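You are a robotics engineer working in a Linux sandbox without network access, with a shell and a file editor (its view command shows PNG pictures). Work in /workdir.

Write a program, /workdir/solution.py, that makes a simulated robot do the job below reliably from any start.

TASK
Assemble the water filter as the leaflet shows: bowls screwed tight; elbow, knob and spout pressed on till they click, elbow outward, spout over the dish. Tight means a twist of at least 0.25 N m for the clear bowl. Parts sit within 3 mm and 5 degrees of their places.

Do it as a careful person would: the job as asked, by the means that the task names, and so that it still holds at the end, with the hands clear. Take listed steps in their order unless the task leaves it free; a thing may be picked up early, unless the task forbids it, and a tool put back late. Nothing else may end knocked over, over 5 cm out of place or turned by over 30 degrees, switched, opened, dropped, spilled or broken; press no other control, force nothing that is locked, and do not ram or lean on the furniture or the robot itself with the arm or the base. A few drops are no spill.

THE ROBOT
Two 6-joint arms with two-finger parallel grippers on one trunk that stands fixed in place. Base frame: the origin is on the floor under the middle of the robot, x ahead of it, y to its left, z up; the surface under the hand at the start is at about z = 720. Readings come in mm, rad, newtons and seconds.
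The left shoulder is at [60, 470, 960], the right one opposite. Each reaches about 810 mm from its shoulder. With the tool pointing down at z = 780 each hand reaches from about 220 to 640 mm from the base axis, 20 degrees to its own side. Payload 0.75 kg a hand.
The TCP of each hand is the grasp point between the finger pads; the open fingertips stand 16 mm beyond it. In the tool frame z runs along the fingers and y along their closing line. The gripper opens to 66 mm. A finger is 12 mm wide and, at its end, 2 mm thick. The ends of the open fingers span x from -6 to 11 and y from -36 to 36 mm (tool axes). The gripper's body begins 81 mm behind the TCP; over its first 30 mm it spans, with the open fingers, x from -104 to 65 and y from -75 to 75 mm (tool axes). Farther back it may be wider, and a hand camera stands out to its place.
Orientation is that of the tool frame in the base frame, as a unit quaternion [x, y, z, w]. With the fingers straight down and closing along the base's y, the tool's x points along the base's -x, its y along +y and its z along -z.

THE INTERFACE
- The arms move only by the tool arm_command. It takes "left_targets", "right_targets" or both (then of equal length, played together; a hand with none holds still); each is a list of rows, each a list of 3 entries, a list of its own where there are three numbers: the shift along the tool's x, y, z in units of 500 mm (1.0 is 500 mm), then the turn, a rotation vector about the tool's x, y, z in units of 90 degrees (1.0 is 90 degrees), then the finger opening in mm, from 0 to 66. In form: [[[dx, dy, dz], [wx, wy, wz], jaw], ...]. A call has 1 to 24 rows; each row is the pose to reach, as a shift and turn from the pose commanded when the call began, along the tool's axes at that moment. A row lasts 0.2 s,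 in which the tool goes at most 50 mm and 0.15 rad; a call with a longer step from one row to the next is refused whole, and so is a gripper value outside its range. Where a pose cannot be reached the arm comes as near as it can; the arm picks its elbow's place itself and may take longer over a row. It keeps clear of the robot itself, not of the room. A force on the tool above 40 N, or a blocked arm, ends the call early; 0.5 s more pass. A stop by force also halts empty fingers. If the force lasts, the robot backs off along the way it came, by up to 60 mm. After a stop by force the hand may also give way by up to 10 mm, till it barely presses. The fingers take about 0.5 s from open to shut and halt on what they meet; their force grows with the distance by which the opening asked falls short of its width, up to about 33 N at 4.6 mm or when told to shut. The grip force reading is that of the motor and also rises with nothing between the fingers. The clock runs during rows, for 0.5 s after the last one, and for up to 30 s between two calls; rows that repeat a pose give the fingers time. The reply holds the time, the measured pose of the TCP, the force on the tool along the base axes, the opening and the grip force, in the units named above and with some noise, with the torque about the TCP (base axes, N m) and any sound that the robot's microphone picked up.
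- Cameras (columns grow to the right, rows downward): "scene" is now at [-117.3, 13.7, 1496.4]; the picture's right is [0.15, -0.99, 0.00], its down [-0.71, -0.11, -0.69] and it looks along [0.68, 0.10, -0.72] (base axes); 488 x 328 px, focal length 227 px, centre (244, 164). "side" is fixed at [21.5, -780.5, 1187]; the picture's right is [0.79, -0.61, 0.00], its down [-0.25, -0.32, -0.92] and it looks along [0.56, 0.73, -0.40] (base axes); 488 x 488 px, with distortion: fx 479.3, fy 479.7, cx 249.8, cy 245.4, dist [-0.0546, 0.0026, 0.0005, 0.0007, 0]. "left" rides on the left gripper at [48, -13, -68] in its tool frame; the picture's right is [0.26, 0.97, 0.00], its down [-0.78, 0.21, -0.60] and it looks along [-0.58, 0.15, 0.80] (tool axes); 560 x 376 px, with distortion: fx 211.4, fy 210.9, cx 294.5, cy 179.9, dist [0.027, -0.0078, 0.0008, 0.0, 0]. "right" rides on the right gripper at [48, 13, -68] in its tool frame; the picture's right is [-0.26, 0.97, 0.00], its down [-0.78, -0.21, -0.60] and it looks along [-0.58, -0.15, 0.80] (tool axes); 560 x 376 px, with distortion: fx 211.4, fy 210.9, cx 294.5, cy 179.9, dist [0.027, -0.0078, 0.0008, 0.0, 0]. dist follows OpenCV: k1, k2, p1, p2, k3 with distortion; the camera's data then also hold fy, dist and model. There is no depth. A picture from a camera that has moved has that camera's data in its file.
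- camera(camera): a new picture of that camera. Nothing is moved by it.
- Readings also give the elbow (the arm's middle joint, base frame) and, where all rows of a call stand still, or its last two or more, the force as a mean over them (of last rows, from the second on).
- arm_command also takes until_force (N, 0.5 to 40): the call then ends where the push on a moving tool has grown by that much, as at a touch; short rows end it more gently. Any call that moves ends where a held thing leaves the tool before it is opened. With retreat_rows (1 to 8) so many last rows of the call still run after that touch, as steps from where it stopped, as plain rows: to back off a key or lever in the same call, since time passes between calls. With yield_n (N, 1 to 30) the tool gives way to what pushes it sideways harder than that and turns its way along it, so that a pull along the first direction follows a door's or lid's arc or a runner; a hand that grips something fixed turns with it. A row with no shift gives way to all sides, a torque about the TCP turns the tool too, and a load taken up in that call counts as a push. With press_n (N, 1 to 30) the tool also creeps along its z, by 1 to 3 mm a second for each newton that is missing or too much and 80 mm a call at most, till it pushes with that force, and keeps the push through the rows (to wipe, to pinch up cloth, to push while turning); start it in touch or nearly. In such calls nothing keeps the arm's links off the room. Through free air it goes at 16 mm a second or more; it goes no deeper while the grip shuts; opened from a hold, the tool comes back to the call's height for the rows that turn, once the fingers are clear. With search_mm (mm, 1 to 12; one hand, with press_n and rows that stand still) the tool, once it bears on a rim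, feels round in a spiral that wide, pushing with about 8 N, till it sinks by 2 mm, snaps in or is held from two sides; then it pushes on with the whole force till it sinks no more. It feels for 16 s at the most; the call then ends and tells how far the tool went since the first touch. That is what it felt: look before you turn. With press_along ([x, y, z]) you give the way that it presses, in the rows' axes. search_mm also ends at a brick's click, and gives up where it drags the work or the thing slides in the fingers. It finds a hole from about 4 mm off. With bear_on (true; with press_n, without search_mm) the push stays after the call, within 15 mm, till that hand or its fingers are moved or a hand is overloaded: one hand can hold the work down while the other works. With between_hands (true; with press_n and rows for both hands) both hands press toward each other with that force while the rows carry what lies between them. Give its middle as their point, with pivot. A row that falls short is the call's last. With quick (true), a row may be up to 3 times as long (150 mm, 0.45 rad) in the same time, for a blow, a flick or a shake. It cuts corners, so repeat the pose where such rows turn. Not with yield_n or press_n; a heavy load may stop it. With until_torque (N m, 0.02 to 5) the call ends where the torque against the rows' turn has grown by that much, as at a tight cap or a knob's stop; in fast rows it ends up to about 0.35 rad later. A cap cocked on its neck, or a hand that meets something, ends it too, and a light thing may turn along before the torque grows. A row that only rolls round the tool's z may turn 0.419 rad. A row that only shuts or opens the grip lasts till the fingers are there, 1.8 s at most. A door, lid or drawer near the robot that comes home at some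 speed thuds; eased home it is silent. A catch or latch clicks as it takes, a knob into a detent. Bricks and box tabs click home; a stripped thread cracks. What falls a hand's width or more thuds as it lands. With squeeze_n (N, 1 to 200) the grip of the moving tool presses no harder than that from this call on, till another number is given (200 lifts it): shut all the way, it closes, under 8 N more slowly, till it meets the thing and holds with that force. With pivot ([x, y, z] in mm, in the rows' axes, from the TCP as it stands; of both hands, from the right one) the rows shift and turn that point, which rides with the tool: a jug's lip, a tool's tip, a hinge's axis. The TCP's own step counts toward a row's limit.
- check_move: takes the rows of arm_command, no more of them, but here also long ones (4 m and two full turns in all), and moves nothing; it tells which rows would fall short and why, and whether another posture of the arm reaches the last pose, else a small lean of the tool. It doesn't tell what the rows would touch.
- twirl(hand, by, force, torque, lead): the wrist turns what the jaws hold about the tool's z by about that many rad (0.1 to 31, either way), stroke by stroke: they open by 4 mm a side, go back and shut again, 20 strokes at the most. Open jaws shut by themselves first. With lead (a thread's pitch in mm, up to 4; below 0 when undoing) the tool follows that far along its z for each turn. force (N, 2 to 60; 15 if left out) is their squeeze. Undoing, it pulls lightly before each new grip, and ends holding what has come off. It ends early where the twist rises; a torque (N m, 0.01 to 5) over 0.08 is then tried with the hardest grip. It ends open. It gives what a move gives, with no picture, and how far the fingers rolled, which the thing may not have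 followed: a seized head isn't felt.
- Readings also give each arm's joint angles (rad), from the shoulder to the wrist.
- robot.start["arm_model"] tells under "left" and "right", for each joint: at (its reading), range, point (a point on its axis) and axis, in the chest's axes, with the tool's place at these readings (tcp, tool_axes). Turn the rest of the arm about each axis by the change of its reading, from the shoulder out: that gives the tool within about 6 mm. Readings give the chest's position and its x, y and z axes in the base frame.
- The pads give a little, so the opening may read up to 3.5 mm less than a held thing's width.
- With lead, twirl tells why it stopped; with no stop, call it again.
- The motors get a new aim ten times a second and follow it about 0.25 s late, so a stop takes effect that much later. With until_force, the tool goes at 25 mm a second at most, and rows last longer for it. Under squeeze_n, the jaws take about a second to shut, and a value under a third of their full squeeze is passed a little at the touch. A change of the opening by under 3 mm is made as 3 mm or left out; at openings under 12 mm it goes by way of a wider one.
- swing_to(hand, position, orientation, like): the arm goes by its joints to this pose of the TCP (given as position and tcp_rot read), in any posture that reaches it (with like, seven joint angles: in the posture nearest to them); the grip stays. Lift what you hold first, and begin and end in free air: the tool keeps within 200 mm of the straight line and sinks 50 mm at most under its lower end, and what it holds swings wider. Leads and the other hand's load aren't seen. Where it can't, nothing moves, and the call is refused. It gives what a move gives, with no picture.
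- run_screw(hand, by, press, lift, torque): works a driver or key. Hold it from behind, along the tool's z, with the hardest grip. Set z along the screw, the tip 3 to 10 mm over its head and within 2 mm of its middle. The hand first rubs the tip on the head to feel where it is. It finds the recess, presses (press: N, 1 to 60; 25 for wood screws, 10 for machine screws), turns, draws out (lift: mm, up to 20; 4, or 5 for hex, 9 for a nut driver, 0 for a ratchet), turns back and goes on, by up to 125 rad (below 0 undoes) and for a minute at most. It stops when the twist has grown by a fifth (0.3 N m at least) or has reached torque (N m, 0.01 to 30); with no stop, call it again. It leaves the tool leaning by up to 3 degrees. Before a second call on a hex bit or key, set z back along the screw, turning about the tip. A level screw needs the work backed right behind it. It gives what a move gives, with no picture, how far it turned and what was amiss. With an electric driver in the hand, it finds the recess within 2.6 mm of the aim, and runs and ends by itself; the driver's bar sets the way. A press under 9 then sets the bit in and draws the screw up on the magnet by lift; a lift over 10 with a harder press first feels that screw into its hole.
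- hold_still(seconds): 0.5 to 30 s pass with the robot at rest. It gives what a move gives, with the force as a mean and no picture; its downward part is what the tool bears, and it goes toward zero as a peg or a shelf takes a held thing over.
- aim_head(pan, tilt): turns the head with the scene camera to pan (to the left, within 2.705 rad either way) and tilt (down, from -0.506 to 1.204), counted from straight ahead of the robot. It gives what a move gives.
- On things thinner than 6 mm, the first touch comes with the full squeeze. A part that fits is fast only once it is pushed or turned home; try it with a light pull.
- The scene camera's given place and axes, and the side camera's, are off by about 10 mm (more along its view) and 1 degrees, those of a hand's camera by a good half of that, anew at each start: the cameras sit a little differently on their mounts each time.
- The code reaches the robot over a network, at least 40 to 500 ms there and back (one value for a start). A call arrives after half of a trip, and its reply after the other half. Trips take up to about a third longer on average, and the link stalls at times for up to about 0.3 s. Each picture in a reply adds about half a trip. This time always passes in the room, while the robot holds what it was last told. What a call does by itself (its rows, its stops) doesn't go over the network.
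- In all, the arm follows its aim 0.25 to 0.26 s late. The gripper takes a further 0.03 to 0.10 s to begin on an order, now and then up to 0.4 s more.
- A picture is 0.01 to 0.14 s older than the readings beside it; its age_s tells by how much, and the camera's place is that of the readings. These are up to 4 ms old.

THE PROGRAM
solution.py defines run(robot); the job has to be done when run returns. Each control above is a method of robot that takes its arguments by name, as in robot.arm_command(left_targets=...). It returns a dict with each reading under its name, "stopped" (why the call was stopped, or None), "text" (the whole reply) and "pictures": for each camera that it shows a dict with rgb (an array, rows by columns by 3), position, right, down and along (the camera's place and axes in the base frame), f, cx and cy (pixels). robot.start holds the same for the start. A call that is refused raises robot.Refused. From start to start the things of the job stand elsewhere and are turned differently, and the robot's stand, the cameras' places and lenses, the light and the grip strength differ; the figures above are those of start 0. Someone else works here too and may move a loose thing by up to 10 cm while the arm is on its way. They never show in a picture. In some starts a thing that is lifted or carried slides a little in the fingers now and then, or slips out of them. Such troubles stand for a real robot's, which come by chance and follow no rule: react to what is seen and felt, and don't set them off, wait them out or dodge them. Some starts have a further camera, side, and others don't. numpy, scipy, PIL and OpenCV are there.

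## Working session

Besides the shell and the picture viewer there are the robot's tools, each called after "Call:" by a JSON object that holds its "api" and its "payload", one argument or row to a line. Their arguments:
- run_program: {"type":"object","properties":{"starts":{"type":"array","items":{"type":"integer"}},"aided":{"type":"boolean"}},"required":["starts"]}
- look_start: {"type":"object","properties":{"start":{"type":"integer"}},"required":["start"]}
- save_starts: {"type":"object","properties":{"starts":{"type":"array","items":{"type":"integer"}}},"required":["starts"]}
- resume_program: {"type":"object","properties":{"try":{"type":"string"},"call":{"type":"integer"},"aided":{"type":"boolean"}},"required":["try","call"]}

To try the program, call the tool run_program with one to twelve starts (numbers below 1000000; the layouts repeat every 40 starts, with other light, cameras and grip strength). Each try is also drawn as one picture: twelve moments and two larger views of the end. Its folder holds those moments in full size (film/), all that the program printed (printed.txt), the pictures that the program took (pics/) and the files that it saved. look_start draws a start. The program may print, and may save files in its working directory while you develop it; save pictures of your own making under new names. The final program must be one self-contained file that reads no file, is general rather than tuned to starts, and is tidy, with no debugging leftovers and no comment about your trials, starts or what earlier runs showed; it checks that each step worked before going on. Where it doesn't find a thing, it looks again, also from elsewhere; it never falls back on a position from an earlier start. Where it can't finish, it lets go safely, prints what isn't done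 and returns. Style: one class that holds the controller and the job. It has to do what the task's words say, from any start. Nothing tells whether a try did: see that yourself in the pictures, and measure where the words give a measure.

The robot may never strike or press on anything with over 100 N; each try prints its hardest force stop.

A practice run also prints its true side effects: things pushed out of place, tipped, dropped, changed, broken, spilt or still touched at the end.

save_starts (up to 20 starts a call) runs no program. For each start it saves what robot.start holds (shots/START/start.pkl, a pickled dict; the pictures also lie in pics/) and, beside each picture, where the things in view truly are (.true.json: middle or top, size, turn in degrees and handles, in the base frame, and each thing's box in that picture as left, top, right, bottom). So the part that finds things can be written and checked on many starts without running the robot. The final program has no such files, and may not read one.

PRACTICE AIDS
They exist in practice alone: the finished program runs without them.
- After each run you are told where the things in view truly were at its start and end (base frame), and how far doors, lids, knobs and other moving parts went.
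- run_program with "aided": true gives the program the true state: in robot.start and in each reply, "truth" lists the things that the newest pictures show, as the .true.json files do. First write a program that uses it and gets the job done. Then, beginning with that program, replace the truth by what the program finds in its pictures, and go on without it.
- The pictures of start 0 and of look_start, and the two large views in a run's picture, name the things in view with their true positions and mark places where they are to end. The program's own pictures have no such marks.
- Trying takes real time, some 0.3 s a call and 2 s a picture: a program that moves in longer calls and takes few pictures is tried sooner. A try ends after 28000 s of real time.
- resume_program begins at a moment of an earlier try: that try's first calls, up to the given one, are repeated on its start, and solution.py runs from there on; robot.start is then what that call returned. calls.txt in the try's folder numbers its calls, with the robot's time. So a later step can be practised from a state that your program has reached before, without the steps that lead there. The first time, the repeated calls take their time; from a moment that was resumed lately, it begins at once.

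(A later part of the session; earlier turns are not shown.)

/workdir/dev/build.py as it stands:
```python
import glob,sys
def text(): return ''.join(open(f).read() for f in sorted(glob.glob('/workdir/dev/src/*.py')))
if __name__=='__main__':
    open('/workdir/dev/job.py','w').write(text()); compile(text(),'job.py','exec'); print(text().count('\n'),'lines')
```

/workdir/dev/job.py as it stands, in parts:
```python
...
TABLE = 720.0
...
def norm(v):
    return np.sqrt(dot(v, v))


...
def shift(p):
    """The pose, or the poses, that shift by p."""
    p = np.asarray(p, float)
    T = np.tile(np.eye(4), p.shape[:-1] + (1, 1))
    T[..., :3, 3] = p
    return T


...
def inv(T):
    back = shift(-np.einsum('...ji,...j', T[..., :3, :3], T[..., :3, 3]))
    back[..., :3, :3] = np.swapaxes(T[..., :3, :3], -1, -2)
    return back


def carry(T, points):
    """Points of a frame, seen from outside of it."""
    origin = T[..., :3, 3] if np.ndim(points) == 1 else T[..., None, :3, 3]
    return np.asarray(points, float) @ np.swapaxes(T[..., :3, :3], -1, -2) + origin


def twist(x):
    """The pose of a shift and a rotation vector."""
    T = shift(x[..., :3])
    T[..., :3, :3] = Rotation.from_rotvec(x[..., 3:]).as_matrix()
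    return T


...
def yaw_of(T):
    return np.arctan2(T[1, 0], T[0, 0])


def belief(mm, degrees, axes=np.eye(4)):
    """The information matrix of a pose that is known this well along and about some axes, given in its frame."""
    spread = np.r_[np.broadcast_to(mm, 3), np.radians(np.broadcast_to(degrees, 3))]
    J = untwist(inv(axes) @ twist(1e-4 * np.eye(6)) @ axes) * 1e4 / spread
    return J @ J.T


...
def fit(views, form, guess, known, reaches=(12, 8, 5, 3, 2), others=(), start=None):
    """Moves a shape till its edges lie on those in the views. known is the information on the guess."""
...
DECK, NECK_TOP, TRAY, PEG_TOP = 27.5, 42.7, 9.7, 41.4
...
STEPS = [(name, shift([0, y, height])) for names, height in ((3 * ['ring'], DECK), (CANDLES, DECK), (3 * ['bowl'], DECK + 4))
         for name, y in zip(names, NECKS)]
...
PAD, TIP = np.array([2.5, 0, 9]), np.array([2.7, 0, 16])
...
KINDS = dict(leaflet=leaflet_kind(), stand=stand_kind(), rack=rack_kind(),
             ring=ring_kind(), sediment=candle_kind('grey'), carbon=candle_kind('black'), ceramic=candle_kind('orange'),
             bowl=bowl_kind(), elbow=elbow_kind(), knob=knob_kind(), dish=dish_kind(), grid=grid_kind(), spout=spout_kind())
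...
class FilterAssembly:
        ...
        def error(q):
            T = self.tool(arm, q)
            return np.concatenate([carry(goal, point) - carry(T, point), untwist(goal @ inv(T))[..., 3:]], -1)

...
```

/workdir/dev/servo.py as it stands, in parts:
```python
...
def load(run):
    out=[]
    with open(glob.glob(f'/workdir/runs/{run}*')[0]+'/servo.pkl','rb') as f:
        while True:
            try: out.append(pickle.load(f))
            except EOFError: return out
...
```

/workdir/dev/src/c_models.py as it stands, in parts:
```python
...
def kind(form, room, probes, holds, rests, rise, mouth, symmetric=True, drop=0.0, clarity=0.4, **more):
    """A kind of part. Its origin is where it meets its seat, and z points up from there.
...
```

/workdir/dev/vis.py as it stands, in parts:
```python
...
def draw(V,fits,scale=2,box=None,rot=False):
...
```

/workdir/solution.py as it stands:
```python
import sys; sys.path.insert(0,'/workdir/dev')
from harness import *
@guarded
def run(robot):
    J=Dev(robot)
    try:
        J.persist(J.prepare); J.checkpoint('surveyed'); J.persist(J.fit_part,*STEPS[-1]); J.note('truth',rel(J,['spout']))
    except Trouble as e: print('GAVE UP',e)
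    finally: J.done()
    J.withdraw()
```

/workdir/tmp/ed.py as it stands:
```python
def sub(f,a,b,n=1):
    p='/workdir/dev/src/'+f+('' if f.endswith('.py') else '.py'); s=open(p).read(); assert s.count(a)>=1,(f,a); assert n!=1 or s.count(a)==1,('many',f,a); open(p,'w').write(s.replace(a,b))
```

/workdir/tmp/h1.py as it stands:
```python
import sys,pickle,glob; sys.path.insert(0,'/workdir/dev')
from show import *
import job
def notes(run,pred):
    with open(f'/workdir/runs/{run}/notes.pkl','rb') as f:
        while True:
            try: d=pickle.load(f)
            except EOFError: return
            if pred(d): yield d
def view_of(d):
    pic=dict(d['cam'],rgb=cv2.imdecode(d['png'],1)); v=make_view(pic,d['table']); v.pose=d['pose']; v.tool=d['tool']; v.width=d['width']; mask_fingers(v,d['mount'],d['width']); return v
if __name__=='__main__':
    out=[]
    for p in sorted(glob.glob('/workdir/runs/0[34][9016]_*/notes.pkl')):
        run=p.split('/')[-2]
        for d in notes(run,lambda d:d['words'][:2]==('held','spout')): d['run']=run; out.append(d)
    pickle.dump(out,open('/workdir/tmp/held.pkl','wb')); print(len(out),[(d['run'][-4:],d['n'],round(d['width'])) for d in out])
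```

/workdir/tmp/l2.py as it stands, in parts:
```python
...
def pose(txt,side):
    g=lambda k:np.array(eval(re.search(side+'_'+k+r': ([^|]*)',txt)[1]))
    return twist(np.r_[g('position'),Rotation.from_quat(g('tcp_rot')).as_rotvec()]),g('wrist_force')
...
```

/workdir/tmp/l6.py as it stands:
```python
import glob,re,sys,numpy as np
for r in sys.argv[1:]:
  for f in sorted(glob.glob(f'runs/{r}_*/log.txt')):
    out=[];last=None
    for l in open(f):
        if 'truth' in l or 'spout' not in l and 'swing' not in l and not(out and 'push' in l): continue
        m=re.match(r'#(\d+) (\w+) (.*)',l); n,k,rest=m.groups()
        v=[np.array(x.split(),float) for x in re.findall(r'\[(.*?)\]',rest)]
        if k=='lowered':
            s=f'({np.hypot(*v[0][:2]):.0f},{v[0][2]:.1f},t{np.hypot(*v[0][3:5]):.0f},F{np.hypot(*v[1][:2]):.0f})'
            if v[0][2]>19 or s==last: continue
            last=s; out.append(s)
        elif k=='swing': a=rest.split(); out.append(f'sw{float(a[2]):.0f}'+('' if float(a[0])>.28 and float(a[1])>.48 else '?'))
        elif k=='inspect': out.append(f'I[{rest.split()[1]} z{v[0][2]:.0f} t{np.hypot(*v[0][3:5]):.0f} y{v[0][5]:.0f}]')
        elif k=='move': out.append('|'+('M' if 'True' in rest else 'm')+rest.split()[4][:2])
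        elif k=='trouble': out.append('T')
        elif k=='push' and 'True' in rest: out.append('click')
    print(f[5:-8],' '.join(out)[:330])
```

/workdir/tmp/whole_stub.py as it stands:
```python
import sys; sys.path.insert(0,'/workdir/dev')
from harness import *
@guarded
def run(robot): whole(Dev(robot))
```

Call:
{"api": "run_program", "payload": {
  "starts": [265,261,230,233,152,143,140,203,182,218],
  "aided": true
}}

```text
start 265: the program ran to its end; ended at 273 s after 166 calls; force stops 0; side effects: none; picture: runs/054_start265/film.png
truly, at the start (base frame, mm): red seal ring middle [264.0, 27.0, 734.0], turned -90.0 degrees; sediment candle middle [491.0, 9.0, 767.0], turned 120.0 degrees; red seal ring middle [265.0, -54.0, 734.0], turned -90.0 degrees; carbon candle middle [310.0, 198.0, 767.0], turned -4.0 degrees; red seal ring middle [264.0, -147.0, 734.0], turned -90.0 degrees; ceramic candle middle [491.0, 197.0, 767.0], turned 9.0 degrees; drip dish middle [601.0, -406.0, 732.0], turned 174.0 degrees; drip grid middle [251.0, -260.0, 727.0], turned 125.0 degrees; clear bowl middle [613.0, 278.0, 748.0], turned -174.0 degrees; clear bowl middle [446.0, 410.0, 748.0], turned -153.0 degrees; clear bowl middle [401.0, 229.0, 748.0], turned 126.0 degrees; blue inlet elbow middle [509.0, -257.0, 729.0], turned -133.0 degrees; green knob middle [292.0, -478.0, 730.0], turned -122.0 degrees; chrome spout middle [427.0, -459.0, 735.0], turned -126.0 degrees; filter base middle [375.0, -98.0, 746.0], turned -90.0 degrees; leaflet middle [646.0, -94.0, 853.0], turned -89.0 degrees
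truly, at the end (base frame, mm): red seal ring middle [264.0, 27.0, 734.0], turned -90.0 degrees; sediment candle middle [491.0, 9.0, 767.0], turned 120.0 degrees; red seal ring middle [265.0, -54.0, 734.0], turned -90.0 degrees; carbon candle middle [310.0, 198.0, 767.0], turned -4.0 degrees; red seal ring middle [264.0, -147.0, 734.0], turned -90.0 degrees; ceramic candle middle [491.0, 197.0, 767.0], turned 9.0 degrees; drip dish middle [601.0, -406.0, 732.0], turned 174.0 degrees; drip grid middle [251.0, -260.0, 727.0], turned 125.0 degrees; clear bowl middle [613.0, 278.0, 748.0], turned -174.0 degrees; clear bowl middle [446.0, 410.0, 748.0], turned -153.0 degrees; clear bowl middle [401.0, 229.0, 748.0], turned 126.0 degrees; blue inlet elbow middle [509.0, -257.0, 729.0], turned -133.0 degrees; green knob middle [292.0, -478.0, 730.0], turned -122.0 degrees; chrome spout middle [389.0, -246.0, 827.0], turned -90.0 degrees
calls 162 real 337s cpu 29s sim 265.3 mem 291

start 261: the program ran to its end; ended at 392 s after 239 calls; force stops 0; side effects: none; picture: runs/054_start261/film.png
truly, at the start (base frame, mm): red seal ring middle [367.0, 167.0, 734.0], turned -93.0 degrees; sediment candle middle [369.0, 369.0, 767.0], turned -67.0 degrees; red seal ring middle [364.0, 90.0, 734.0], turned -90.0 degrees; carbon candle middle [387.0, 465.0, 767.0], turned 50.0 degrees; red seal ring middle [364.0, 3.0, 734.0], turned -90.0 degrees; ceramic candle middle [580.0, 123.0, 767.0], turned 138.0 degrees; drip dish middle [677.0, -222.0, 732.0], turned -171.0 degrees; drip grid middle [446.0, -242.0, 727.0], turned -136.0 degrees; clear bowl middle [651.0, 415.0, 748.0], turned -158.0 degrees; clear bowl middle [347.0, 253.0, 748.0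], turned -167.0 degrees; clear bowl middle [473.0, 342.0, 748.0], turned 134.0 degrees; blue inlet elbow middle [581.0, -118.0, 729.0], turned 129.0 degrees; green knob middle [579.0, -45.0, 730.0], turned 64.0 degrees; chrome spout middle [334.0, -261.0, 726.0], turned 65.0 degrees; filter base middle [475.0, 52.0, 746.0], turned -90.0 degrees
truly, at the end (base frame, mm): red seal ring middle [367.0, 167.0, 734.0], turned -93.0 degrees; sediment candle middle [369.0, 369.0, 767.0], turned -67.0 degrees; red seal ring middle [364.0, 90.0, 734.0], turned -90.0 degrees; carbon candle middle [387.0, 465.0, 767.0], turned 50.0 degrees; red seal ring middle [364.0, 3.0, 734.0], turned -90.0 degrees; ceramic candle middle [580.0, 123.0, 767.0], turned 138.0 degrees; drip dish middle [677.0, -222.0, 732.0], turned -171.0 degrees; drip grid middle [446.0, -242.0, 727.0], turned -136.0 degrees; clear bowl middle [651.0, 415.0, 748.0], turned -158.0 degrees; clear bowl middle [347.0, 253.0, 748.0], turned -167.0 degrees; clear bowl middle [473.0, 342.0, 748.0], turned 134.0 degrees; blue inlet elbow middle [581.0, -118.0, 729.0], turned 129.0 degrees; green knob middle [579.0, -45.0, 730.0], turned 64.0 degrees; chrome spout middle [488.0, -97.0, 827.0], turned -88.0 degrees
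Mishap: the fingers missed the spout.
The spout is fast, but does not look quite in its place.
calls 235 real 439s cpu 33s sim 384.6 mem 294

start 230: the program ran to its end; ended at 367 s after 184 calls; force stops 0; side effects: none; picture: runs/054_start230/film.png
truly, at the start (base frame, mm): red seal ring middle [368.0, 123.0, 734.0], turned -90.0 degrees; sediment candle middle [600.0, 345.0, 767.0], turned 47.0 degrees; red seal ring middle [365.0, 29.0, 734.0], turned -88.0 degrees; carbon candle middle [570.0, 497.0, 767.0], turned 67.0 degrees; red seal ring middle [364.0, -47.0, 734.0], turned -90.0 degrees; ceramic candle middle [577.0, 24.0, 767.0], turned 11.0 degrees; drip dish middle [347.0, -347.0, 732.0], turned 90.0 degrees; drip grid middle [445.0, -319.0, 727.0], turned 140.0 degrees; clear bowl middle [337.0, 293.0, 748.0], turned 89.0 degrees; clear bowl middle [495.0, 384.0, 748.0], turned 172.0 degrees; clear bowl middle [358.0, 407.0, 748.0], turned 12.0 degrees; blue inlet elbow middle [602.0, -426.0, 729.0], turned -17.0 degrees; green knob middle [388.0, -174.0, 730.0], turned -140.0 degrees; chrome spout middle [517.0, -409.0, 735.0], turned -67.0 degrees; filter base middle [475.0, 2.0, 746.0], turned -90.0 degrees; leaflet middle [754.0, 5.0, 853.0], turned -79.0 degrees
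truly, at the end (base frame, mm): red seal ring middle [368.0, 123.0, 734.0], turned -90.0 degrees; sediment candle middle [600.0, 345.0, 767.0], turned 47.0 degrees; red seal ring middle [365.0, 29.0, 734.0], turned -88.0 degrees; carbon candle middle [570.0, 497.0, 767.0], turned 67.0 degrees; red seal ring middle [364.0, -47.0, 734.0], turned -90.0 degrees; ceramic candle middle [577.0, 24.0, 767.0], turned 11.0 degrees; drip dish middle [347.0, -347.0, 732.0], turned 90.0 degrees; drip grid middle [445.0, -319.0, 727.0], turned 140.0 degrees; clear bowl middle [337.0, 293.0, 748.0], turned 89.0 degrees; clear bowl middle [495.0, 384.0, 748.0], turned 172.0 degrees; clear bowl middle [358.0, 407.0, 748.0], turned 12.0 degrees; blue inlet elbow middle [602.0, -426.0, 729.0], turned -17.0 degrees; green knob middle [388.0, -174.0, 730.0], turned -140.0 degrees; chrome spout middle [489.0, -146.0, 827.0], turned -90.0 degrees
calls 180 real 398s cpu 34s sim 356.7 mem 293

start 233: the program ran to its end; ended at 338 s after 188 calls; force stops 0; side effects: none; picture: runs/054_start233/film.png
truly, at the start (base frame, mm): red seal ring middle [364.0, 34.0, 734.0], turned -88.0 degrees; sediment candle middle [357.0, 127.0, 767.0], turned -135.0 degrees; red seal ring middle [362.0, -54.0, 734.0], turned -88.0 degrees; carbon candle middle [388.0, 423.0, 767.0], turned -113.0 degrees; red seal ring middle [364.0, -147.0, 734.0], turned -90.0 degrees; ceramic candle middle [437.0, 265.0, 767.0], turned 70.0 degrees; drip dish middle [636.0, -423.0, 732.0], turned 101.0 degrees; drip grid middle [344.0, -336.0, 727.0], turned 49.0 degrees; clear bowl middle [716.0, 166.0, 748.0], turned -57.0 degrees; clear bowl middle [588.0, 213.0, 748.0], turned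 93.0 degrees; clear bowl middle [328.0, 297.0, 748.0], turned -37.0 degrees; blue inlet elbow middle [580.0, -275.0, 729.0], turned -135.0 degrees; green knob middle [586.0, -153.0, 730.0], turned -121.0 degrees; chrome spout middle [448.0, -429.0, 730.0], turned 179.0 degrees; filter base middle [475.0, -98.0, 746.0], turned -90.0 degrees; leaflet middle [725.0, -161.0, 853.0], turned -92.0 degrees
truly, at the end (base frame, mm): red seal ring middle [364.0, 34.0, 734.0], turned -88.0 degrees; sediment candle middle [357.0, 127.0, 767.0], turned -135.0 degrees; red seal ring middle [362.0, -54.0, 734.0], turned -88.0 degrees; carbon candle middle [388.0, 423.0, 767.0], turned -113.0 degrees; red seal ring middle [364.0, -147.0, 734.0], turned -90.0 degrees; ceramic candle middle [437.0, 265.0, 767.0], turned 70.0 degrees; drip dish middle [636.0, -423.0, 732.0], turned 101.0 degrees; drip grid middle [344.0, -336.0, 727.0], turned 49.0 degrees; clear bowl middle [716.0, 166.0, 748.0], turned -57.0 degrees; clear bowl middle [588.0, 213.0, 748.0], turned 93.0 degrees; clear bowl middle [328.0, 297.0, 748.0], turned -37.0 degrees; blue inlet elbow middle [580.0, -275.0, 729.0], turned -135.0 degrees; green knob middle [586.0, -153.0, 730.0], turned -121.0 degrees; chrome spout middle [485.0, -247.0, 827.0], turned -91.0 degrees
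Mishap: the spout is not where it was.
calls 184 real 384s cpu 36s sim 330.4 mem 295

start 152: the program ran to its end; ended at 301 s after 187 calls; force stops 0; side effects: none; picture: runs/054_start152/film.png
truly, at the start (base frame, mm): red seal ring middle [364.0, 177.0, 734.0], turned -90.0 degrees; sediment candle middle [587.0, 318.0, 767.0], turned 156.0 degrees; red seal ring middle [369.0, 102.0, 734.0], turned -90.0 degrees; carbon candle middle [512.0, 468.0, 767.0], turned 33.0 degrees; red seal ring middle [363.0, 19.0, 734.0], turned -89.0 degrees; ceramic candle middle [366.0, 270.0, 767.0], turned -80.0 degrees; drip dish middle [339.0, -271.0, 732.0], turned 162.0 degrees; drip grid middle [667.0, -269.0, 727.0], turned 134.0 degrees; clear bowl middle [384.0, 471.0, 748.0], turned 14.0 degrees; clear bowl middle [423.0, 359.0, 748.0], turned 4.0 degrees; clear bowl middle [619.0, 437.0, 748.0], turned 138.0 degrees; blue inlet elbow middle [401.0, -385.0, 729.0], turned 134.0 degrees; green knob middle [515.0, -383.0, 730.0], turned 43.0 degrees; chrome spout middle [539.0, -211.0, 730.0], turned -76.0 degrees; filter base middle [475.0, 52.0, 746.0], turned -90.0 degrees
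truly, at the end (base frame, mm): red seal ring middle [364.0, 177.0, 734.0], turned -90.0 degrees; sediment candle middle [587.0, 318.0, 767.0], turned 156.0 degrees; red seal ring middle [369.0, 102.0, 734.0], turned -90.0 degrees; carbon candle middle [512.0, 468.0, 767.0], turned 33.0 degrees; red seal ring middle [363.0, 19.0, 734.0], turned -89.0 degrees; ceramic candle middle [366.0, 270.0, 767.0], turned -80.0 degrees; drip dish middle [339.0, -271.0, 732.0], turned 162.0 degrees; drip grid middle [667.0, -269.0, 727.0], turned 134.0 degrees; clear bowl middle [384.0, 471.0, 748.0], turned 14.0 degrees; clear bowl middle [423.0, 359.0, 748.0], turned 4.0 degrees; clear bowl middle [619.0, 437.0, 748.0], turned 138.0 degrees; blue inlet elbow middle [401.0, -385.0, 729.0], turned 134.0 degrees; green knob middle [515.0, -383.0, 730.0], turned 43.0 degrees; chrome spout middle [492.0, -96.0, 827.0], turned -89.0 degrees
calls 183 real 353s cpu 30s sim 293.9 mem 293

start 143: the program ran to its end; ended at 295 s after 188 calls; force stops 0; side effects: none; picture: runs/054_start143/film.png
truly, at the start (base frame, mm): red seal ring middle [311.0, 17.0, 734.0], turned -91.0 degrees; sediment candle middle [543.0, 87.0, 767.0], turned -45.0 degrees; red seal ring middle [314.0, -60.0, 734.0], turned -90.0 degrees; carbon candle middle [413.0, 350.0, 767.0], turned 145.0 degrees; red seal ring middle [316.0, -155.0, 734.0], turned -90.0 degrees; ceramic candle middle [314.0, 174.0, 767.0], turned 145.0 degrees; drip dish middle [426.0, -523.0, 732.0], turned 68.0 degrees; drip grid middle [331.0, -496.0, 727.0], turned -11.0 degrees; clear bowl middle [432.0, 206.0, 748.0], turned -19.0 degrees; clear bowl middle [610.0, 189.0, 748.0], turned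 22.0 degrees; clear bowl middle [526.0, -30.0, 748.0], turned -120.0 degrees; blue inlet elbow middle [307.0, -302.0, 729.0], turned 49.0 degrees; green knob middle [517.0, -162.0, 730.0], turned -175.0 degrees; chrome spout middle [688.0, -373.0, 730.0], turned 12.0 degrees; filter base middle [425.0, -98.0, 746.0], turned -90.0 degrees
truly, at the end (base frame, mm): red seal ring middle [311.0, 17.0, 734.0], turned -91.0 degrees; sediment candle middle [543.0, 87.0, 767.0], turned -45.0 degrees; red seal ring middle [314.0, -60.0, 734.0], turned -90.0 degrees; carbon candle middle [413.0, 350.0, 767.0], turned 145.0 degrees; red seal ring middle [316.0, -155.0, 734.0], turned -90.0 degrees; ceramic candle middle [314.0, 174.0, 767.0], turned 145.0 degrees; drip dish middle [426.0, -523.0, 732.0], turned 68.0 degrees; drip grid middle [331.0, -496.0, 727.0], turned -11.0 degrees; clear bowl middle [432.0, 206.0, 748.0], turned -19.0 degrees; clear bowl middle [610.0, 189.0, 748.0], turned 22.0 degrees; clear bowl middle [526.0, -30.0, 748.0], turned -120.0 degrees; blue inlet elbow middle [307.0, -302.0, 729.0], turned 49.0 degrees; green knob middle [517.0, -162.0, 730.0], turned -175.0 degrees; chrome spout middle [439.0, -246.0, 827.0], turned -90.0 degrees
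calls 184 real 360s cpu 34s sim 287.9 mem 292

start 140: the program ran to its end; ended at 351 s after 189 calls; force stops 0; side effects: none; picture: runs/054_start140/film.png
truly, at the start (base frame, mm): red seal ring middle [364.0, 27.0, 734.0], turned -90.0 degrees; sediment candle middle [591.0, 177.0, 767.0], turned 104.0 degrees; red seal ring middle [362.0, -64.0, 734.0], turned -92.0 degrees; carbon candle middle [322.0, 204.0, 767.0], turned -3.0 degrees; red seal ring middle [365.0, -144.0, 734.0], turned -89.0 degrees; ceramic candle middle [345.0, 121.0, 767.0], turned 58.0 degrees; drip dish middle [369.0, -433.0, 732.0], turned 96.0 degrees; drip grid middle [368.0, -246.0, 727.0], turned 90.0 degrees; clear bowl middle [415.0, 196.0, 748.0], turned 3.0 degrees; clear bowl middle [562.0, 355.0, 748.0], turned 57.0 degrees; clear bowl middle [343.0, 305.0, 748.0], turned 115.0 degrees; blue inlet elbow middle [569.0, -186.0, 729.0], turned -16.0 degrees; green knob middle [563.0, -115.0, 730.0], turned 23.0 degrees; chrome spout middle [635.0, -494.0, 730.0], turned -43.0 degrees; filter base middle [475.0, -98.0, 746.0], turned -90.0 degrees; leaflet middle [757.0, -67.0, 853.0], turned -98.0 degrees
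truly, at the end (base frame, mm): red seal ring middle [364.0, 27.0, 734.0], turned -90.0 degrees; sediment candle middle [591.0, 177.0, 767.0], turned 104.0 degrees; red seal ring middle [362.0, -64.0, 734.0], turned -92.0 degrees; carbon candle middle [322.0, 204.0, 767.0], turned -3.0 degrees; red seal ring middle [365.0, -144.0, 734.0], turned -89.0 degrees; ceramic candle middle [345.0, 121.0, 767.0], turned 58.0 degrees; drip dish middle [369.0, -433.0, 732.0], turned 96.0 degrees; drip grid middle [368.0, -246.0, 727.0], turned 90.0 degrees; clear bowl middle [415.0, 196.0, 748.0], turned 3.0 degrees; clear bowl middle [562.0, 355.0, 748.0], turned 57.0 degrees; clear bowl middle [343.0, 305.0, 748.0], turned 115.0 degrees; blue inlet elbow middle [569.0, -186.0, 729.0], turned -16.0 degrees; green knob middle [563.0, -115.0, 730.0], turned 23.0 degrees; chrome spout middle [488.0, -247.0, 827.0], turned -90.0 degrees
calls 185 real 413s cpu 35s sim 342.7 mem 293

start 203: the program ran to its end; ended at 307 s after 190 calls; force stops 0; side effects: none; picture: runs/054_start203/film.png
truly, at the start (base frame, mm): red seal ring middle [311.0, 67.0, 734.0], turned -86.0 degrees; sediment candle middle [509.0, 224.0, 767.0], turned 76.0 degrees; red seal ring middle [314.0, -21.0, 734.0], turned -86.0 degrees; carbon candle middle [658.0, 298.0, 767.0], turned -70.0 degrees; red seal ring middle [314.0, -97.0, 734.0], turned -90.0 degrees; ceramic candle middle [436.0, 317.0, 767.0], turned 164.0 degrees; drip dish middle [448.0, -345.0, 732.0], turned 10.0 degrees; drip grid middle [268.0, -187.0, 727.0], turned 20.0 degrees; clear bowl middle [336.0, 311.0, 748.0], turned -155.0 degrees; clear bowl middle [320.0, 190.0, 748.0], turned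 145.0 degrees; clear bowl middle [331.0, 416.0, 748.0], turned -162.0 degrees; blue inlet elbow middle [333.0, -290.0, 729.0], turned 2.0 degrees; green knob middle [512.0, -23.0, 730.0], turned 93.0 degrees; chrome spout middle [515.0, -411.0, 738.0], turned 163.0 degrees; filter base middle [425.0, -48.0, 746.0], turned -90.0 degrees; leaflet middle [657.0, 17.0, 853.0], turned -87.0 degrees
truly, at the end (base frame, mm): red seal ring middle [311.0, 67.0, 734.0], turned -86.0 degrees; sediment candle middle [509.0, 224.0, 767.0], turned 76.0 degrees; red seal ring middle [314.0, -21.0, 734.0], turned -86.0 degrees; carbon candle middle [658.0, 298.0, 767.0], turned -70.0 degrees; red seal ring middle [314.0, -97.0, 734.0], turned -90.0 degrees; ceramic candle middle [436.0, 317.0, 767.0], turned 164.0 degrees; drip dish middle [448.0, -345.0, 732.0], turned 10.0 degrees; drip grid middle [268.0, -187.0, 727.0], turned 20.0 degrees; clear bowl middle [336.0, 311.0, 748.0], turned -155.0 degrees; clear bowl middle [320.0, 190.0, 748.0], turned 145.0 degrees; clear bowl middle [331.0, 416.0, 748.0], turned -162.0 degrees; blue inlet elbow middle [333.0, -290.0, 729.0], turned 2.0 degrees; green knob middle [512.0, -23.0, 730.0], turned 93.0 degrees; chrome spout middle [435.0, -195.0, 827.0], turned -94.0 degrees
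calls 186 real 383s cpu 37s sim 299.4 mem 294

start 182: the program ran to its end; ended at 358 s after 187 calls; force stops 0; side effects: none; picture: runs/054_start182/film.png
truly, at the start (base frame, mm): red seal ring middle [268.0, 182.0, 734.0], turned -89.0 degrees; sediment candle middle [536.0, 496.0, 767.0], turned 127.0 degrees; red seal ring middle [262.0, 94.0, 734.0], turned -89.0 degrees; carbon candle middle [313.0, 448.0, 767.0], turned -134.0 degrees; red seal ring middle [260.0, 0.0, 734.0], turned -89.0 degrees; ceramic candle middle [286.0, 336.0, 767.0], turned 158.0 degrees; drip dish middle [542.0, -244.0, 732.0], turned 164.0 degrees; drip grid middle [260.0, -131.0, 727.0], turned 141.0 degrees; clear bowl middle [553.0, 374.0, 748.0], turned 113.0 degrees; clear bowl middle [415.0, 497.0, 748.0], turned 172.0 degrees; clear bowl middle [394.0, 381.0, 748.0], turned -87.0 degrees; blue inlet elbow middle [378.0, -387.0, 729.0], turned -116.0 degrees; green knob middle [472.0, -65.0, 730.0], turned -115.0 degrees; chrome spout middle [266.0, -299.0, 730.0], turned 173.0 degrees; filter base middle [375.0, 52.0, 746.0], turned -90.0 degrees; leaflet middle [667.0, 72.0, 853.0], turned -100.0 degrees
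truly, at the end (base frame, mm): red seal ring middle [268.0, 182.0, 734.0], turned -89.0 degrees; sediment candle middle [536.0, 496.0, 767.0], turned 127.0 degrees; red seal ring middle [262.0, 94.0, 734.0], turned -89.0 degrees; carbon candle middle [313.0, 448.0, 767.0], turned -134.0 degrees; red seal ring middle [260.0, 0.0, 734.0], turned -89.0 degrees; ceramic candle middle [286.0, 336.0, 767.0], turned 158.0 degrees; drip dish middle [542.0, -244.0, 732.0], turned 164.0 degrees; drip grid middle [260.0, -131.0, 727.0], turned 141.0 degrees; clear bowl middle [553.0, 374.0, 748.0], turned 113.0 degrees; clear bowl middle [415.0, 497.0, 748.0], turned 172.0 degrees; clear bowl middle [394.0, 381.0, 748.0], turned -87.0 degrees; blue inlet elbow middle [378.0, -387.0, 729.0], turned -116.0 degrees; green knob middle [472.0, -65.0, 730.0], turned -115.0 degrees; chrome spout middle [390.0, -96.0, 827.0], turned -89.0 degrees
Mishap: the spout is not where it was.
calls 183 real 381s cpu 39s sim 349.0 mem 294

start 218: the program ran to its end; ended at 342 s after 206 calls; force stops 0; side effects: none; picture: runs/054_start218/film.png
truly, at the start (base frame, mm): red seal ring middle [363.0, -33.0, 734.0], turned -87.0 degrees; sediment candle middle [344.0, 292.0, 767.0], turned 143.0 degrees; red seal ring middle [364.0, -110.0, 734.0], turned -92.0 degrees; carbon candle middle [592.0, 271.0, 767.0], turned -27.0 degrees; red seal ring middle [363.0, -205.0, 734.0], turned -87.0 degrees; ceramic candle middle [308.0, 48.0, 767.0], turned -117.0 degrees; drip dish middle [439.0, -523.0, 732.0], turned -119.0 degrees; drip grid middle [583.0, -200.0, 727.0], turned 75.0 degrees; clear bowl middle [372.0, 180.0, 748.0], turned 137.0 degrees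; clear bowl middle [666.0, 138.0, 748.0], turned 77.0 degrees; clear bowl middle [528.0, 137.0, 748.0], turned 132.0 degrees; blue inlet elbow middle [608.0, -482.0, 733.0], turned 73.0 degrees; green knob middle [566.0, -25.0, 730.0], turned -22.0 degrees; chrome spout middle [367.0, -334.0, 735.0], turned -97.0 degrees; filter base middle [475.0, -148.0, 746.0], turned -90.0 degrees; leaflet middle [760.0, -218.0, 853.0], turned -82.0 degrees
truly, at the end (base frame, mm): red seal ring middle [363.0, -33.0, 734.0], turned -87.0 degrees; sediment candle middle [344.0, 292.0, 767.0], turned 143.0 degrees; red seal ring middle [364.0, -110.0, 734.0], turned -92.0 degrees; carbon candle middle [592.0, 271.0, 767.0], turned -27.0 degrees; red seal ring middle [363.0, -205.0, 734.0], turned -87.0 degrees; ceramic candle middle [308.0, 48.0, 767.0], turned -117.0 degrees; drip dish middle [439.0, -523.0, 732.0], turned -119.0 degrees; drip grid middle [583.0, -200.0, 727.0], turned 75.0 degrees; clear bowl middle [372.0, 180.0, 748.0], turned 137.0 degrees; clear bowl middle [666.0, 138.0, 748.0], turned 77.0 degrees; clear bowl middle [528.0, 137.0, 748.0], turned 132.0 degrees; blue inlet elbow middle [608.0, -482.0, 733.0], turned 73.0 degrees; green knob middle [566.0, -25.0, 730.0], turned -22.0 degrees; chrome spout middle [489.0, -296.0, 827.0], turned -90.0 degrees
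Mishap: the spout is not where it was.
calls 202 real 389s cpu 43s sim 334.1 mem 293
```

```bash
cd /workdir; rm -rf dev/src_054; cp -r dev/src dev/src_054; python3 tmp/l6.py 054 | cut -c1-260; grep -h "felt" runs/054_*/log.txt | cut -c1-120; grep -h "truth" runs/054_*/log.txt | cut -c1-140
```

```text
054_start140 |m12 |M54 sw3 (1,17.1,t0,F4) (2,8.5,t1,F4) (0,-0.7,t1,F3) sw2 (1,-0.6,t2,F3) I[0.63 z3 t1 y-45] (5,1.9,t1,F2) click I[0.67 z0 t1 y2]
054_start143 |m12 |M54 sw-2 (1,16.2,t0,F1) (3,0.9,t1,F2) sw1 I[0.62 z0 t1 y-73] (7,5.3,t2,F3) click I[0.62 z2 t1 y4]
054_start152 |M54 sw-7 (0,0.2,t0,F10) sw-1 (0,0.1,t1,F10) I[0.68 z-1 t1 y-179] I[0.63 z-0 t1 y95] (1,1.3,t0,F9) click I[0.64 z-1 t1 y3]
054_start182 |M54 T |M54 sw-0 (0,17.8,t0,F6) (3,12.8,t0,F5) (2,0.7,t1,F3) sw-0 I[0.62 z1 t0 y-32] (3,0.7,t1,F6) click I[0.71 z-0 t1 y3]
054_start203 |m22 |M54 sw-2 (1,18.6,t0,F3) (1,12.2,t0,F7) (1,-0.2,t2,F0) sw-3 (1,-0.2,t1,F0) I[0.64 z-0 t0 y176] (3,1.9,t1,F1) click I[0.61 z-0 t1 y-3]
054_start218 |m2. |M54 T |M54 sw2 (1,15.9,t1,F2) (0,14.0,t1,F6) (2,-0.1,t1,F3) sw1 (3,-0.1,t2,F3) I[0.59 z2 t1 y-44] (6,1.2,t1,F5) click I[0.72 z0 t0 y2]
054_start230 |m2. |M54 sw1 (1,18.2,t1,F0) (2,13.8,t1,F3) (3,-0.3,t2,F1) sw3 (3,-0.2,t2,F1) I[0.68 z1 t1 y-73] (6,6.9,t1,F2) click I[0.61 z1 t1 y1]
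054_start233 |M60 T |M54 sw-9 (1,16.8,t0,F3) (1,6.7,t1,F6) (4,-1.2,t1,F2) sw2 (5,-1.0,t3,F2) I[0.55 z0 t1 y-43] (3,2.7,t1,F3) click I[0.66 z0 t1 y2]
054_start261 |M54 sw1 (0,17.0,t0,F2) (3,12.2,t1,F4) (2,7.1,t1,F3) sw-3 (4,-0.3,t1,F1) I[0.67 z2 t1 y-162] I[0.65 z1 t1 y87] I[0.67 z3 t1 y35] T I[0.70 z0 t0 y40] (4,-0.6,t1,F2) click I[0.65 z1 t1 y4]
054_start265 |M54 sw1 (0,16.4,t0,F1) (2,14.1,t1,F5) (2,-0.2,t1,F1) sw6 (4,-0.0,t4,F1) I[0.63 z0 t1 y-87] (2,5.0,t1,F3) click I[0.58 z-1 t1 y2]
#134 felt -0.49 [-0.32 0.90 -0.29] [0.67 0.97 14.4] [-4.1 -1.50 4.3]
#136 felt 6.36 [-0.12 0.30 -0.95] [0.86 -0.31 7.5] [-4.3 -1.90 7.0]
#112 felt -1.23 [0.96 -0.22 -0.16] [2.79 -0.82 15.1] [-3.9 -4.2 5.9]
#139 felt -1.96 [-0.52 0.82 -0.22] [-0.26 0.59 15.9] [-1.20 -3.2 5.3]
#133 felt 0.31 [0.87 -0.44 -0.21] [-0.21 -1.40 13.6] [-0.80 -2.40 4.0]
#151 felt -1.02 [-0.31 0.87 -0.39] [0.17 2.02 14.9] [-3.5 -2.20 4.9]
#130 felt 5.88 [-0.11 0.32 -0.94] [2.35 1.32 8.0] [-3.3 -2.40 4.6]
#134 felt -1.88 [-0.33 0.94 -0.09] [0.86 0.66 15.8] [-2.40 -0.80 4.4]
#115 felt 0.65 [0.94 -0.21 -0.27] [3.0 3.6 13.2] [-3.5 -3.1 6.0]
#113 felt 4.28 [-0.06 0.31 -0.95] [-1.87 -0.22 9.6] [-4.1 -2.40 7.6]
#185 truth base [474.0, -100.0] -90.0 spout[14, -147, 107] y-90 t0
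#184 truth base [425.0, -98.0] -90.0 spout[14, -148, 107] y-90 t0
#183 truth base [477.0, 52.0] -90.0 spout[15, -148, 107] y-89 t0
#183 truth base [375.0, 52.0] -90.0 spout[15, -148, 107] y-89 t0
#186 truth base [424.0, -49.0] -90.0 spout[11, -146, 107] y-94 t0
#202 truth base [475.0, -148.0] -90.0 spout[14, -148, 107] y-90 t0
#180 truth base [475.0, 1.0] -90.0 spout[14, -147, 107] y-90 t0
#184 truth base [473.0, -100.0] -91.0 spout[15, -147, 107] y-91 t0
#235 truth base [474.0, 51.0] -90.0 spout[14, -148, 107] y-88 t0
#162 truth base [375.0, -98.0] -90.0 spout[14, -148, 107] y-90 t0
```

```bash
cd /workdir && for s in 203 261; do echo == $s; grep -A60 -m1 "inspect spout" runs/054_start$s/log.txt | grep -v "settled\|weak\|lowered" | cut -c1-130; done; for s in 233 182 218; do echo == $s; grep -B4 -A4 "trouble" runs/054_start$s/log.txt | cut -c1-130; done
```

```text
== 203
#154 inspect spout 0.64 315 [-0.13 -0.46 -0.46 -0.14 0.08 176.4]
#154 turn right 1.55 [177.3 0.00] 10.09 True
#156 close spout 0.64 97 [0.06 -0.32 0.13 0.25 -0.03 2.74]
#158 close spout 0.63 100 [1.15 0.43 0.49 0.39 0.67 0.70]
#162 gripped [8.7] [31.5]
#165 held spout 0.60 72 [0.02 0.01 2.47 0.19 -0.27 2.61] [8.7]
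#165 base 0.93 128 [-0.17 -0.07 0.46 -0.06 -0.03 0.17]
#166 held spout 0.59 75 [0.01 -0.02 0.10 0.11 -0.01 0.64] [8.7]
#166 base 0.91 127 [-0.15 -0.22 0.50 -0.08 -0.01 0.04]
#167 held spout 0.55 71 [-0.08 -0.04 -1.35 0.43 -0.44 1.37] [8.7]
#167 base 0.90 127 [0.11 0.07 0.52 -0.07 -0.01 -0.03]
#171 push 10 [-0.60 0.10 8.8] [448.0 -170.7 883.9] False None
#172 push 18 [-1.60 -1.20 17.7] [447.2 -171.7 882.5] False None
#173 push 24 [1.30 0.50 20.2] [446.0 -172.8 873.6] False None
#174 push 29 [5.6 3.6 19.7] [445.0 -174.6 862.4] True None
#186 base 0.94 751 [-0.27 0.08 -0.82 0.07 0.04 -0.49]
#186 inspect spout 0.61 288 [-0.12 -0.09 -0.21 0.24 -0.78 -3.2]
#186 truth base [424.0, -49.0] -90.0 spout[11, -146, 107] y-94 t0
== 261
#139 inspect spout 0.67 337 [-0.40 -0.47 2.19 0.58 -0.24 -162.3]
#139 turn right 7.04 [-163.1 -272.5] 29.58 False
#141 close spout 0.59 76 [0.09 0.32 0.16 0.38 -0.11 2.54]
#143 close spout 0.61 79 [-0.23 -0.04 0.01 -0.09 -0.19 0.62]
#147 gripped [8.5] [33.2]
#157 base 0.99 565 [-0.39 -0.06 -0.64 0.03 0.10 -0.03]
#157 inspect spout 0.65 321 [-0.03 -0.26 0.81 0.16 -0.78 87.4]
#157 turn left 4.95 [87.9 32.9] 40.50 False
#161 close spout 0.57 65 [-0.11 -0.19 0.03 0.36 -0.04 1.75]
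#163 close spout 0.59 65 [-0.35 -0.24 -0.04 -0.19 -0.24 0.29]
#166 gripped [8.6] [32.9]
#178 base 0.97 710 [0.55 -0.20 -0.28 -0.02 0.10 -0.06]
#178 inspect spout 0.67 342 [-0.11 -0.85 2.54 0.95 -0.08 35.0]
#178 turn right 0.51 [35.2 0.00] 29.66 True
#181 close spout 0.61 73 [-0.62 -1.35 0.37 -0.44 -0.52 -1.08]
#183 close spout 0.56 67 [-0.29 -0.04 0.78 -0.11 -0.62 -0.67]
#187 gripped [0.00] [25.5]
#187 trouble the fingers missed the spout
#198 base 0.86 767 [0.51 -0.06 0.31 0.12 -0.06 0.07]
#207 base 0.97 756 [-0.75 0.17 -0.47 0.04 0.06 -0.03]
#207 inspect spout 0.70 323 [-0.03 -0.49 0.41 0.38 -0.19 40.4]
#207 turn right 0.61 [40.6 0.00] 39.75 True
#210 close spout 0.73 88 [0.20 0.18 0.02 -0.11 0.19 -1.64]
#212 close spout 0.59 64 [0.30 0.15 -0.23 -0.53 0.21 -2.28]
#216 gripped [8.5] [32.9]
#218 held spout 0.60 24 [0.07 0.04 -0.64 -0.28 0.41 -1.32] [8.5]
#218 base 1.00 213 [-0.38 0.05 0.60 0.07 -0.02 0.06]
#220 held spout 0.57 24 [-0.03 -0.02 -0.69 0.11 -0.03 -0.06] [8.5]
#220 base 0.99 208 [-0.10 0.05 0.57 0.02 -0.03 0.12]
#222 push 10 [-3.9 -4.1 13.9] [495.2 -67.2 880.9] False None
#223 push 18 [-4.2 -4.5 16.8] [495.8 -67.0 879.5] True None
#235 base 0.96 640 [0.47 -0.07 -0.26 -0.05 0.17 -0.23]
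#235 inspect spout 0.65 319 [-0.26 -0.60 0.90 0.24 -0.46 4.2]
#235 truth base [474.0, 51.0] -90.0 spout[14, -148, 107] y-88 t0
== 233
#95 found spout 1.19 0.82 [488.0 -505.1 736.5 -0.03 -2.30 -2.11]
#95 checkpoint surveyed
#95 move spout right 1.41 35.18 60.00 20 True
#97 close spout 0.00 0 [0.00 0.00 0.00 0.00 0.00 0.00]
#97 trouble the spout is not where it was
#107 base 0.90 885 [-0.08 -0.32 0.18 0.02 -0.08 -0.04]
#116 found spout 1.07 0.68 [417.4 -548.9 734.8 0.16 2.25 2.09]
#116 move spout right 1.42 40.35 54.00 20 True
#119 close spout 0.50 58 [-1.63 -0.29 0.50 0.26 1.07 -0.08]
== 182
#93 found spout 1.12 0.74 [288.9 -381.1 733.4 0.14 2.24 2.11]
#93 checkpoint surveyed
#93 move spout right 1.59 39.62 54.00 20 True
#95 close spout 0.00 0 [-0.49 0.01 0.00 -0.00 -0.08 0.00]
#95 trouble the spout is not where it was
#107 base 0.85 972 [0.17 -0.10 -0.21 -0.02 -0.02 0.05]
#119 found spout 1.06 0.72 [314.2 -469.8 733.8 0.21 2.28 2.09]
#119 move spout right 1.38 41.37 54.00 20 True
#121 close spout 0.59 65 [-2.60 -0.05 1.36 0.34 1.98 -0.15]
== 218
#104 held spout 0.80 45 [-0.26 0.62 0.36 0.89 0.65 0.29] [8.3]
#108 settled 2 [1.14 0.52 0.67 -0.14 -0.02 0.12]
#112 move spout right 2.05 38.50 54.00 20 True
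#115 close spout 0.34 38 [8.6 0.04 1.45 0.01 0.34 -0.01]
#115 trouble the spout is not where it was
#124 base 0.93 947 [-0.07 0.61 0.26 0.22 -0.03 0.00]
#133 found spout 1.11 0.75 [379.7 -438.4 732.2 0.00 -2.29 -2.14]
#133 move spout right 1.59 39.74 54.00 20 True
#135 close spout 0.47 55 [1.22 -0.77 -0.47 0.66 -0.18 -0.04]
```

```bash
cd /workdir && cat > tmp/h17.py <<'E'
import sys,time; sys.path.insert(0,'/workdir/tmp')
from h1 import *
K=KINDS['spout']; ims=[]
for p in sorted(glob.glob('/workdir/runs/054_*/notes.pkl')):
    run=p.split('/')[-2]; out=[]
    for d in notes(run,lambda d:d['words'][:2]==('held','spout') and d['width']<12):
        t=[t for t in d['truth'] or [] if 'spout' in t['name']]
        if not t or d['fit'][2,2]<.97 or norm((inv(d['base']@STEPS[-1][1])@d['fit'])[:3,3])>14: continue
        v=view_of(d); guess=d['fit']@inv(twist(d['words'][4]/[1,1,1,57,57,57])); t=t[0]
        def err(P): return (np.degrees(yaw_of(inv(STEPS[-1][1])@P))-t['yaw']-90+90)%180-90
        out.append(f"#{d['n']} T{t['yaw']:.0f} {err(guess):.1f}>{err(d['fit']):.1f}")
        if run.endswith('203'): ims.append(cv2.resize(draw(v,[fit([v],K.form,d['fit'],belief(.01,.01),(2,))],2)[::-1,::-1],None,fx=.7,fy=.7,interpolation=3))
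    print(run[-3:],' | '.join(out),'hold',carry(inv(guess)@v.tool,PAD).round(),(inv(guess)@v.tool)[:3,2].round(2))
cv2.imwrite('/workdir/tmp/s.png',np.hstack(ims[::2])[...,::-1])
E
python3 tmp/h17.py
```

```text
140 #168 T-91 1.0>-0.7 | #171 T-89 -0.9>0.1 hold [ -1.  -1. 127.] [ 0.01  0.01 -1.  ]
143 #167 T-92 2.1>-0.1 | #170 T-89 -0.8>0.1 hold [ -1.  -1. 128.] [ 0.    0.01 -1.  ]
152 #162 T-87 -2.5>-0.5 | #168 T-89 -1.0>-1.0 hold [ 0. -0. 48.] [ 0.01  0.58 -0.82]
182 #166 T-92 1.8>0.0 | #170 T-89 -1.0>-1.2 hold [  2.  -1. 129.] [-0.    0.02 -1.  ]
203 #165 T-89 -1.4>1.2 | #166 T-89 1.2>1.8 | #167 T-89 1.8>3.2 hold [  1.   1. 125.] [-0.18  0.01 -0.98]
218 #186 T-91 0.9>0.0 | #189 T-90 -0.1>-0.0 hold [ -1.  -0. 124.] [-0.    0.01 -1.  ]
230 #163 T-91 0.9>-0.6 | #166 T-90 0.0>-0.2 hold [ -0.  -0. 125.] [-0.18 -0.01 -0.98]
233 #164 T-88 -1.2>-0.2 | #168 T-90 0.3>-0.0 hold [  2.  -1. 123.] [-0.  0. -1.]
261 #218 T-89 -1.2>-2.6 | #220 T-88 -2.6>-2.7 hold [ -2.  -1. 129.] [-0.64 -0.01 -0.77]
265 #145 T-91 0.6>-1.1 | #146 T-91 -1.1>-1.3 | #148 T-90 -0.7>-0.5 hold [ -1.  -1. 125.] [ 0.01  0.01 -1.  ]
```

View /workdir/tmp/s.png

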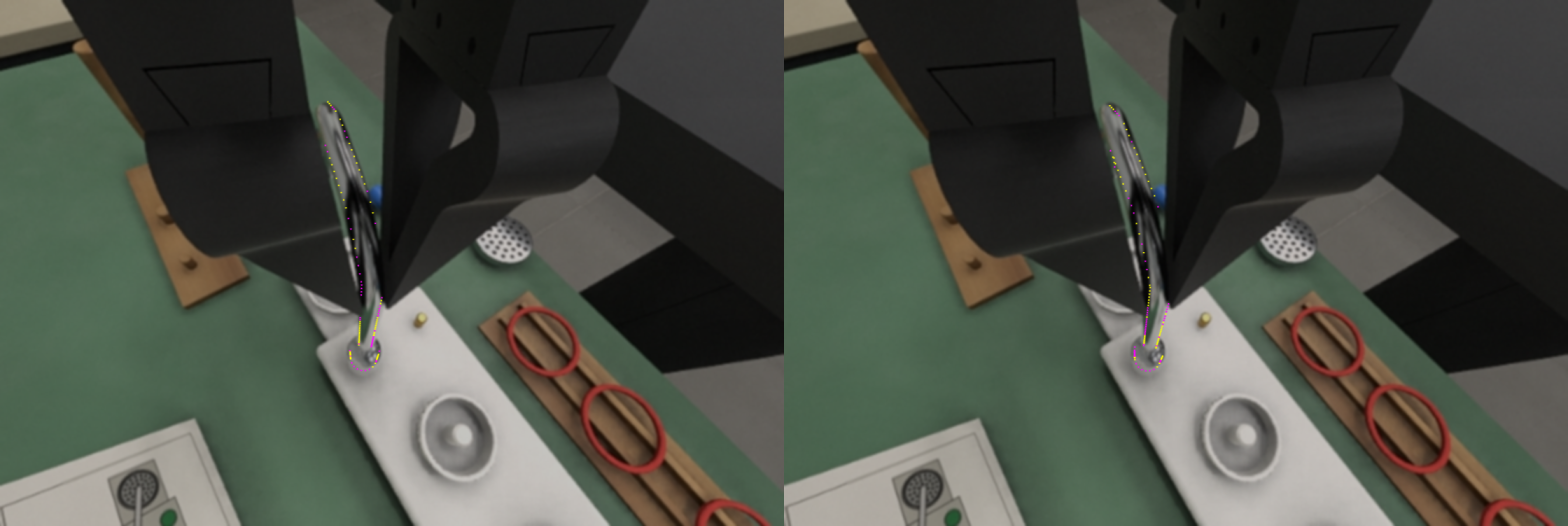

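```bash
cd /workdir/tmp && cat > e4.py <<'E'
from ed import sub
sub('g_handle',"load.origin, eased = None, shift((thing.pose[2, 3] - TABLE - DECK + 3) * Z)","load.origin, as_gripped, eased = None, load.pose, shift((thing.pose[2, 3] - TABLE - DECK + 3) * Z)")
sub('g_handle','''            for look in range(3 * move.arrives):
''','''            for look in range(3 * move.arrives):
                load.pose = as_gripped
''')
sub('g_handle',"seated = seen and norm(error[:3]) < 2.5 and norm(error[3:5 if kind.symmetric else 6]) < np.radians(4)",
"""mm, degrees = (3, 5) if thing.fast else (2.5, 4)
            seated = seen and norm(error[:3]) < mm and norm(error[3:5 if kind.symmetric else 6]) < np.radians(degrees)""")
E
python3 e4.py && cd .. && python3 dev/build.py && cp tmp/whole_stub.py solution.py && rm -rf runs/04[0-7]_* runs/03*_* && df -h . | tail -1
```

```text
2041 lines
/dev/vda        252G  5.5G   76G   7% /
```

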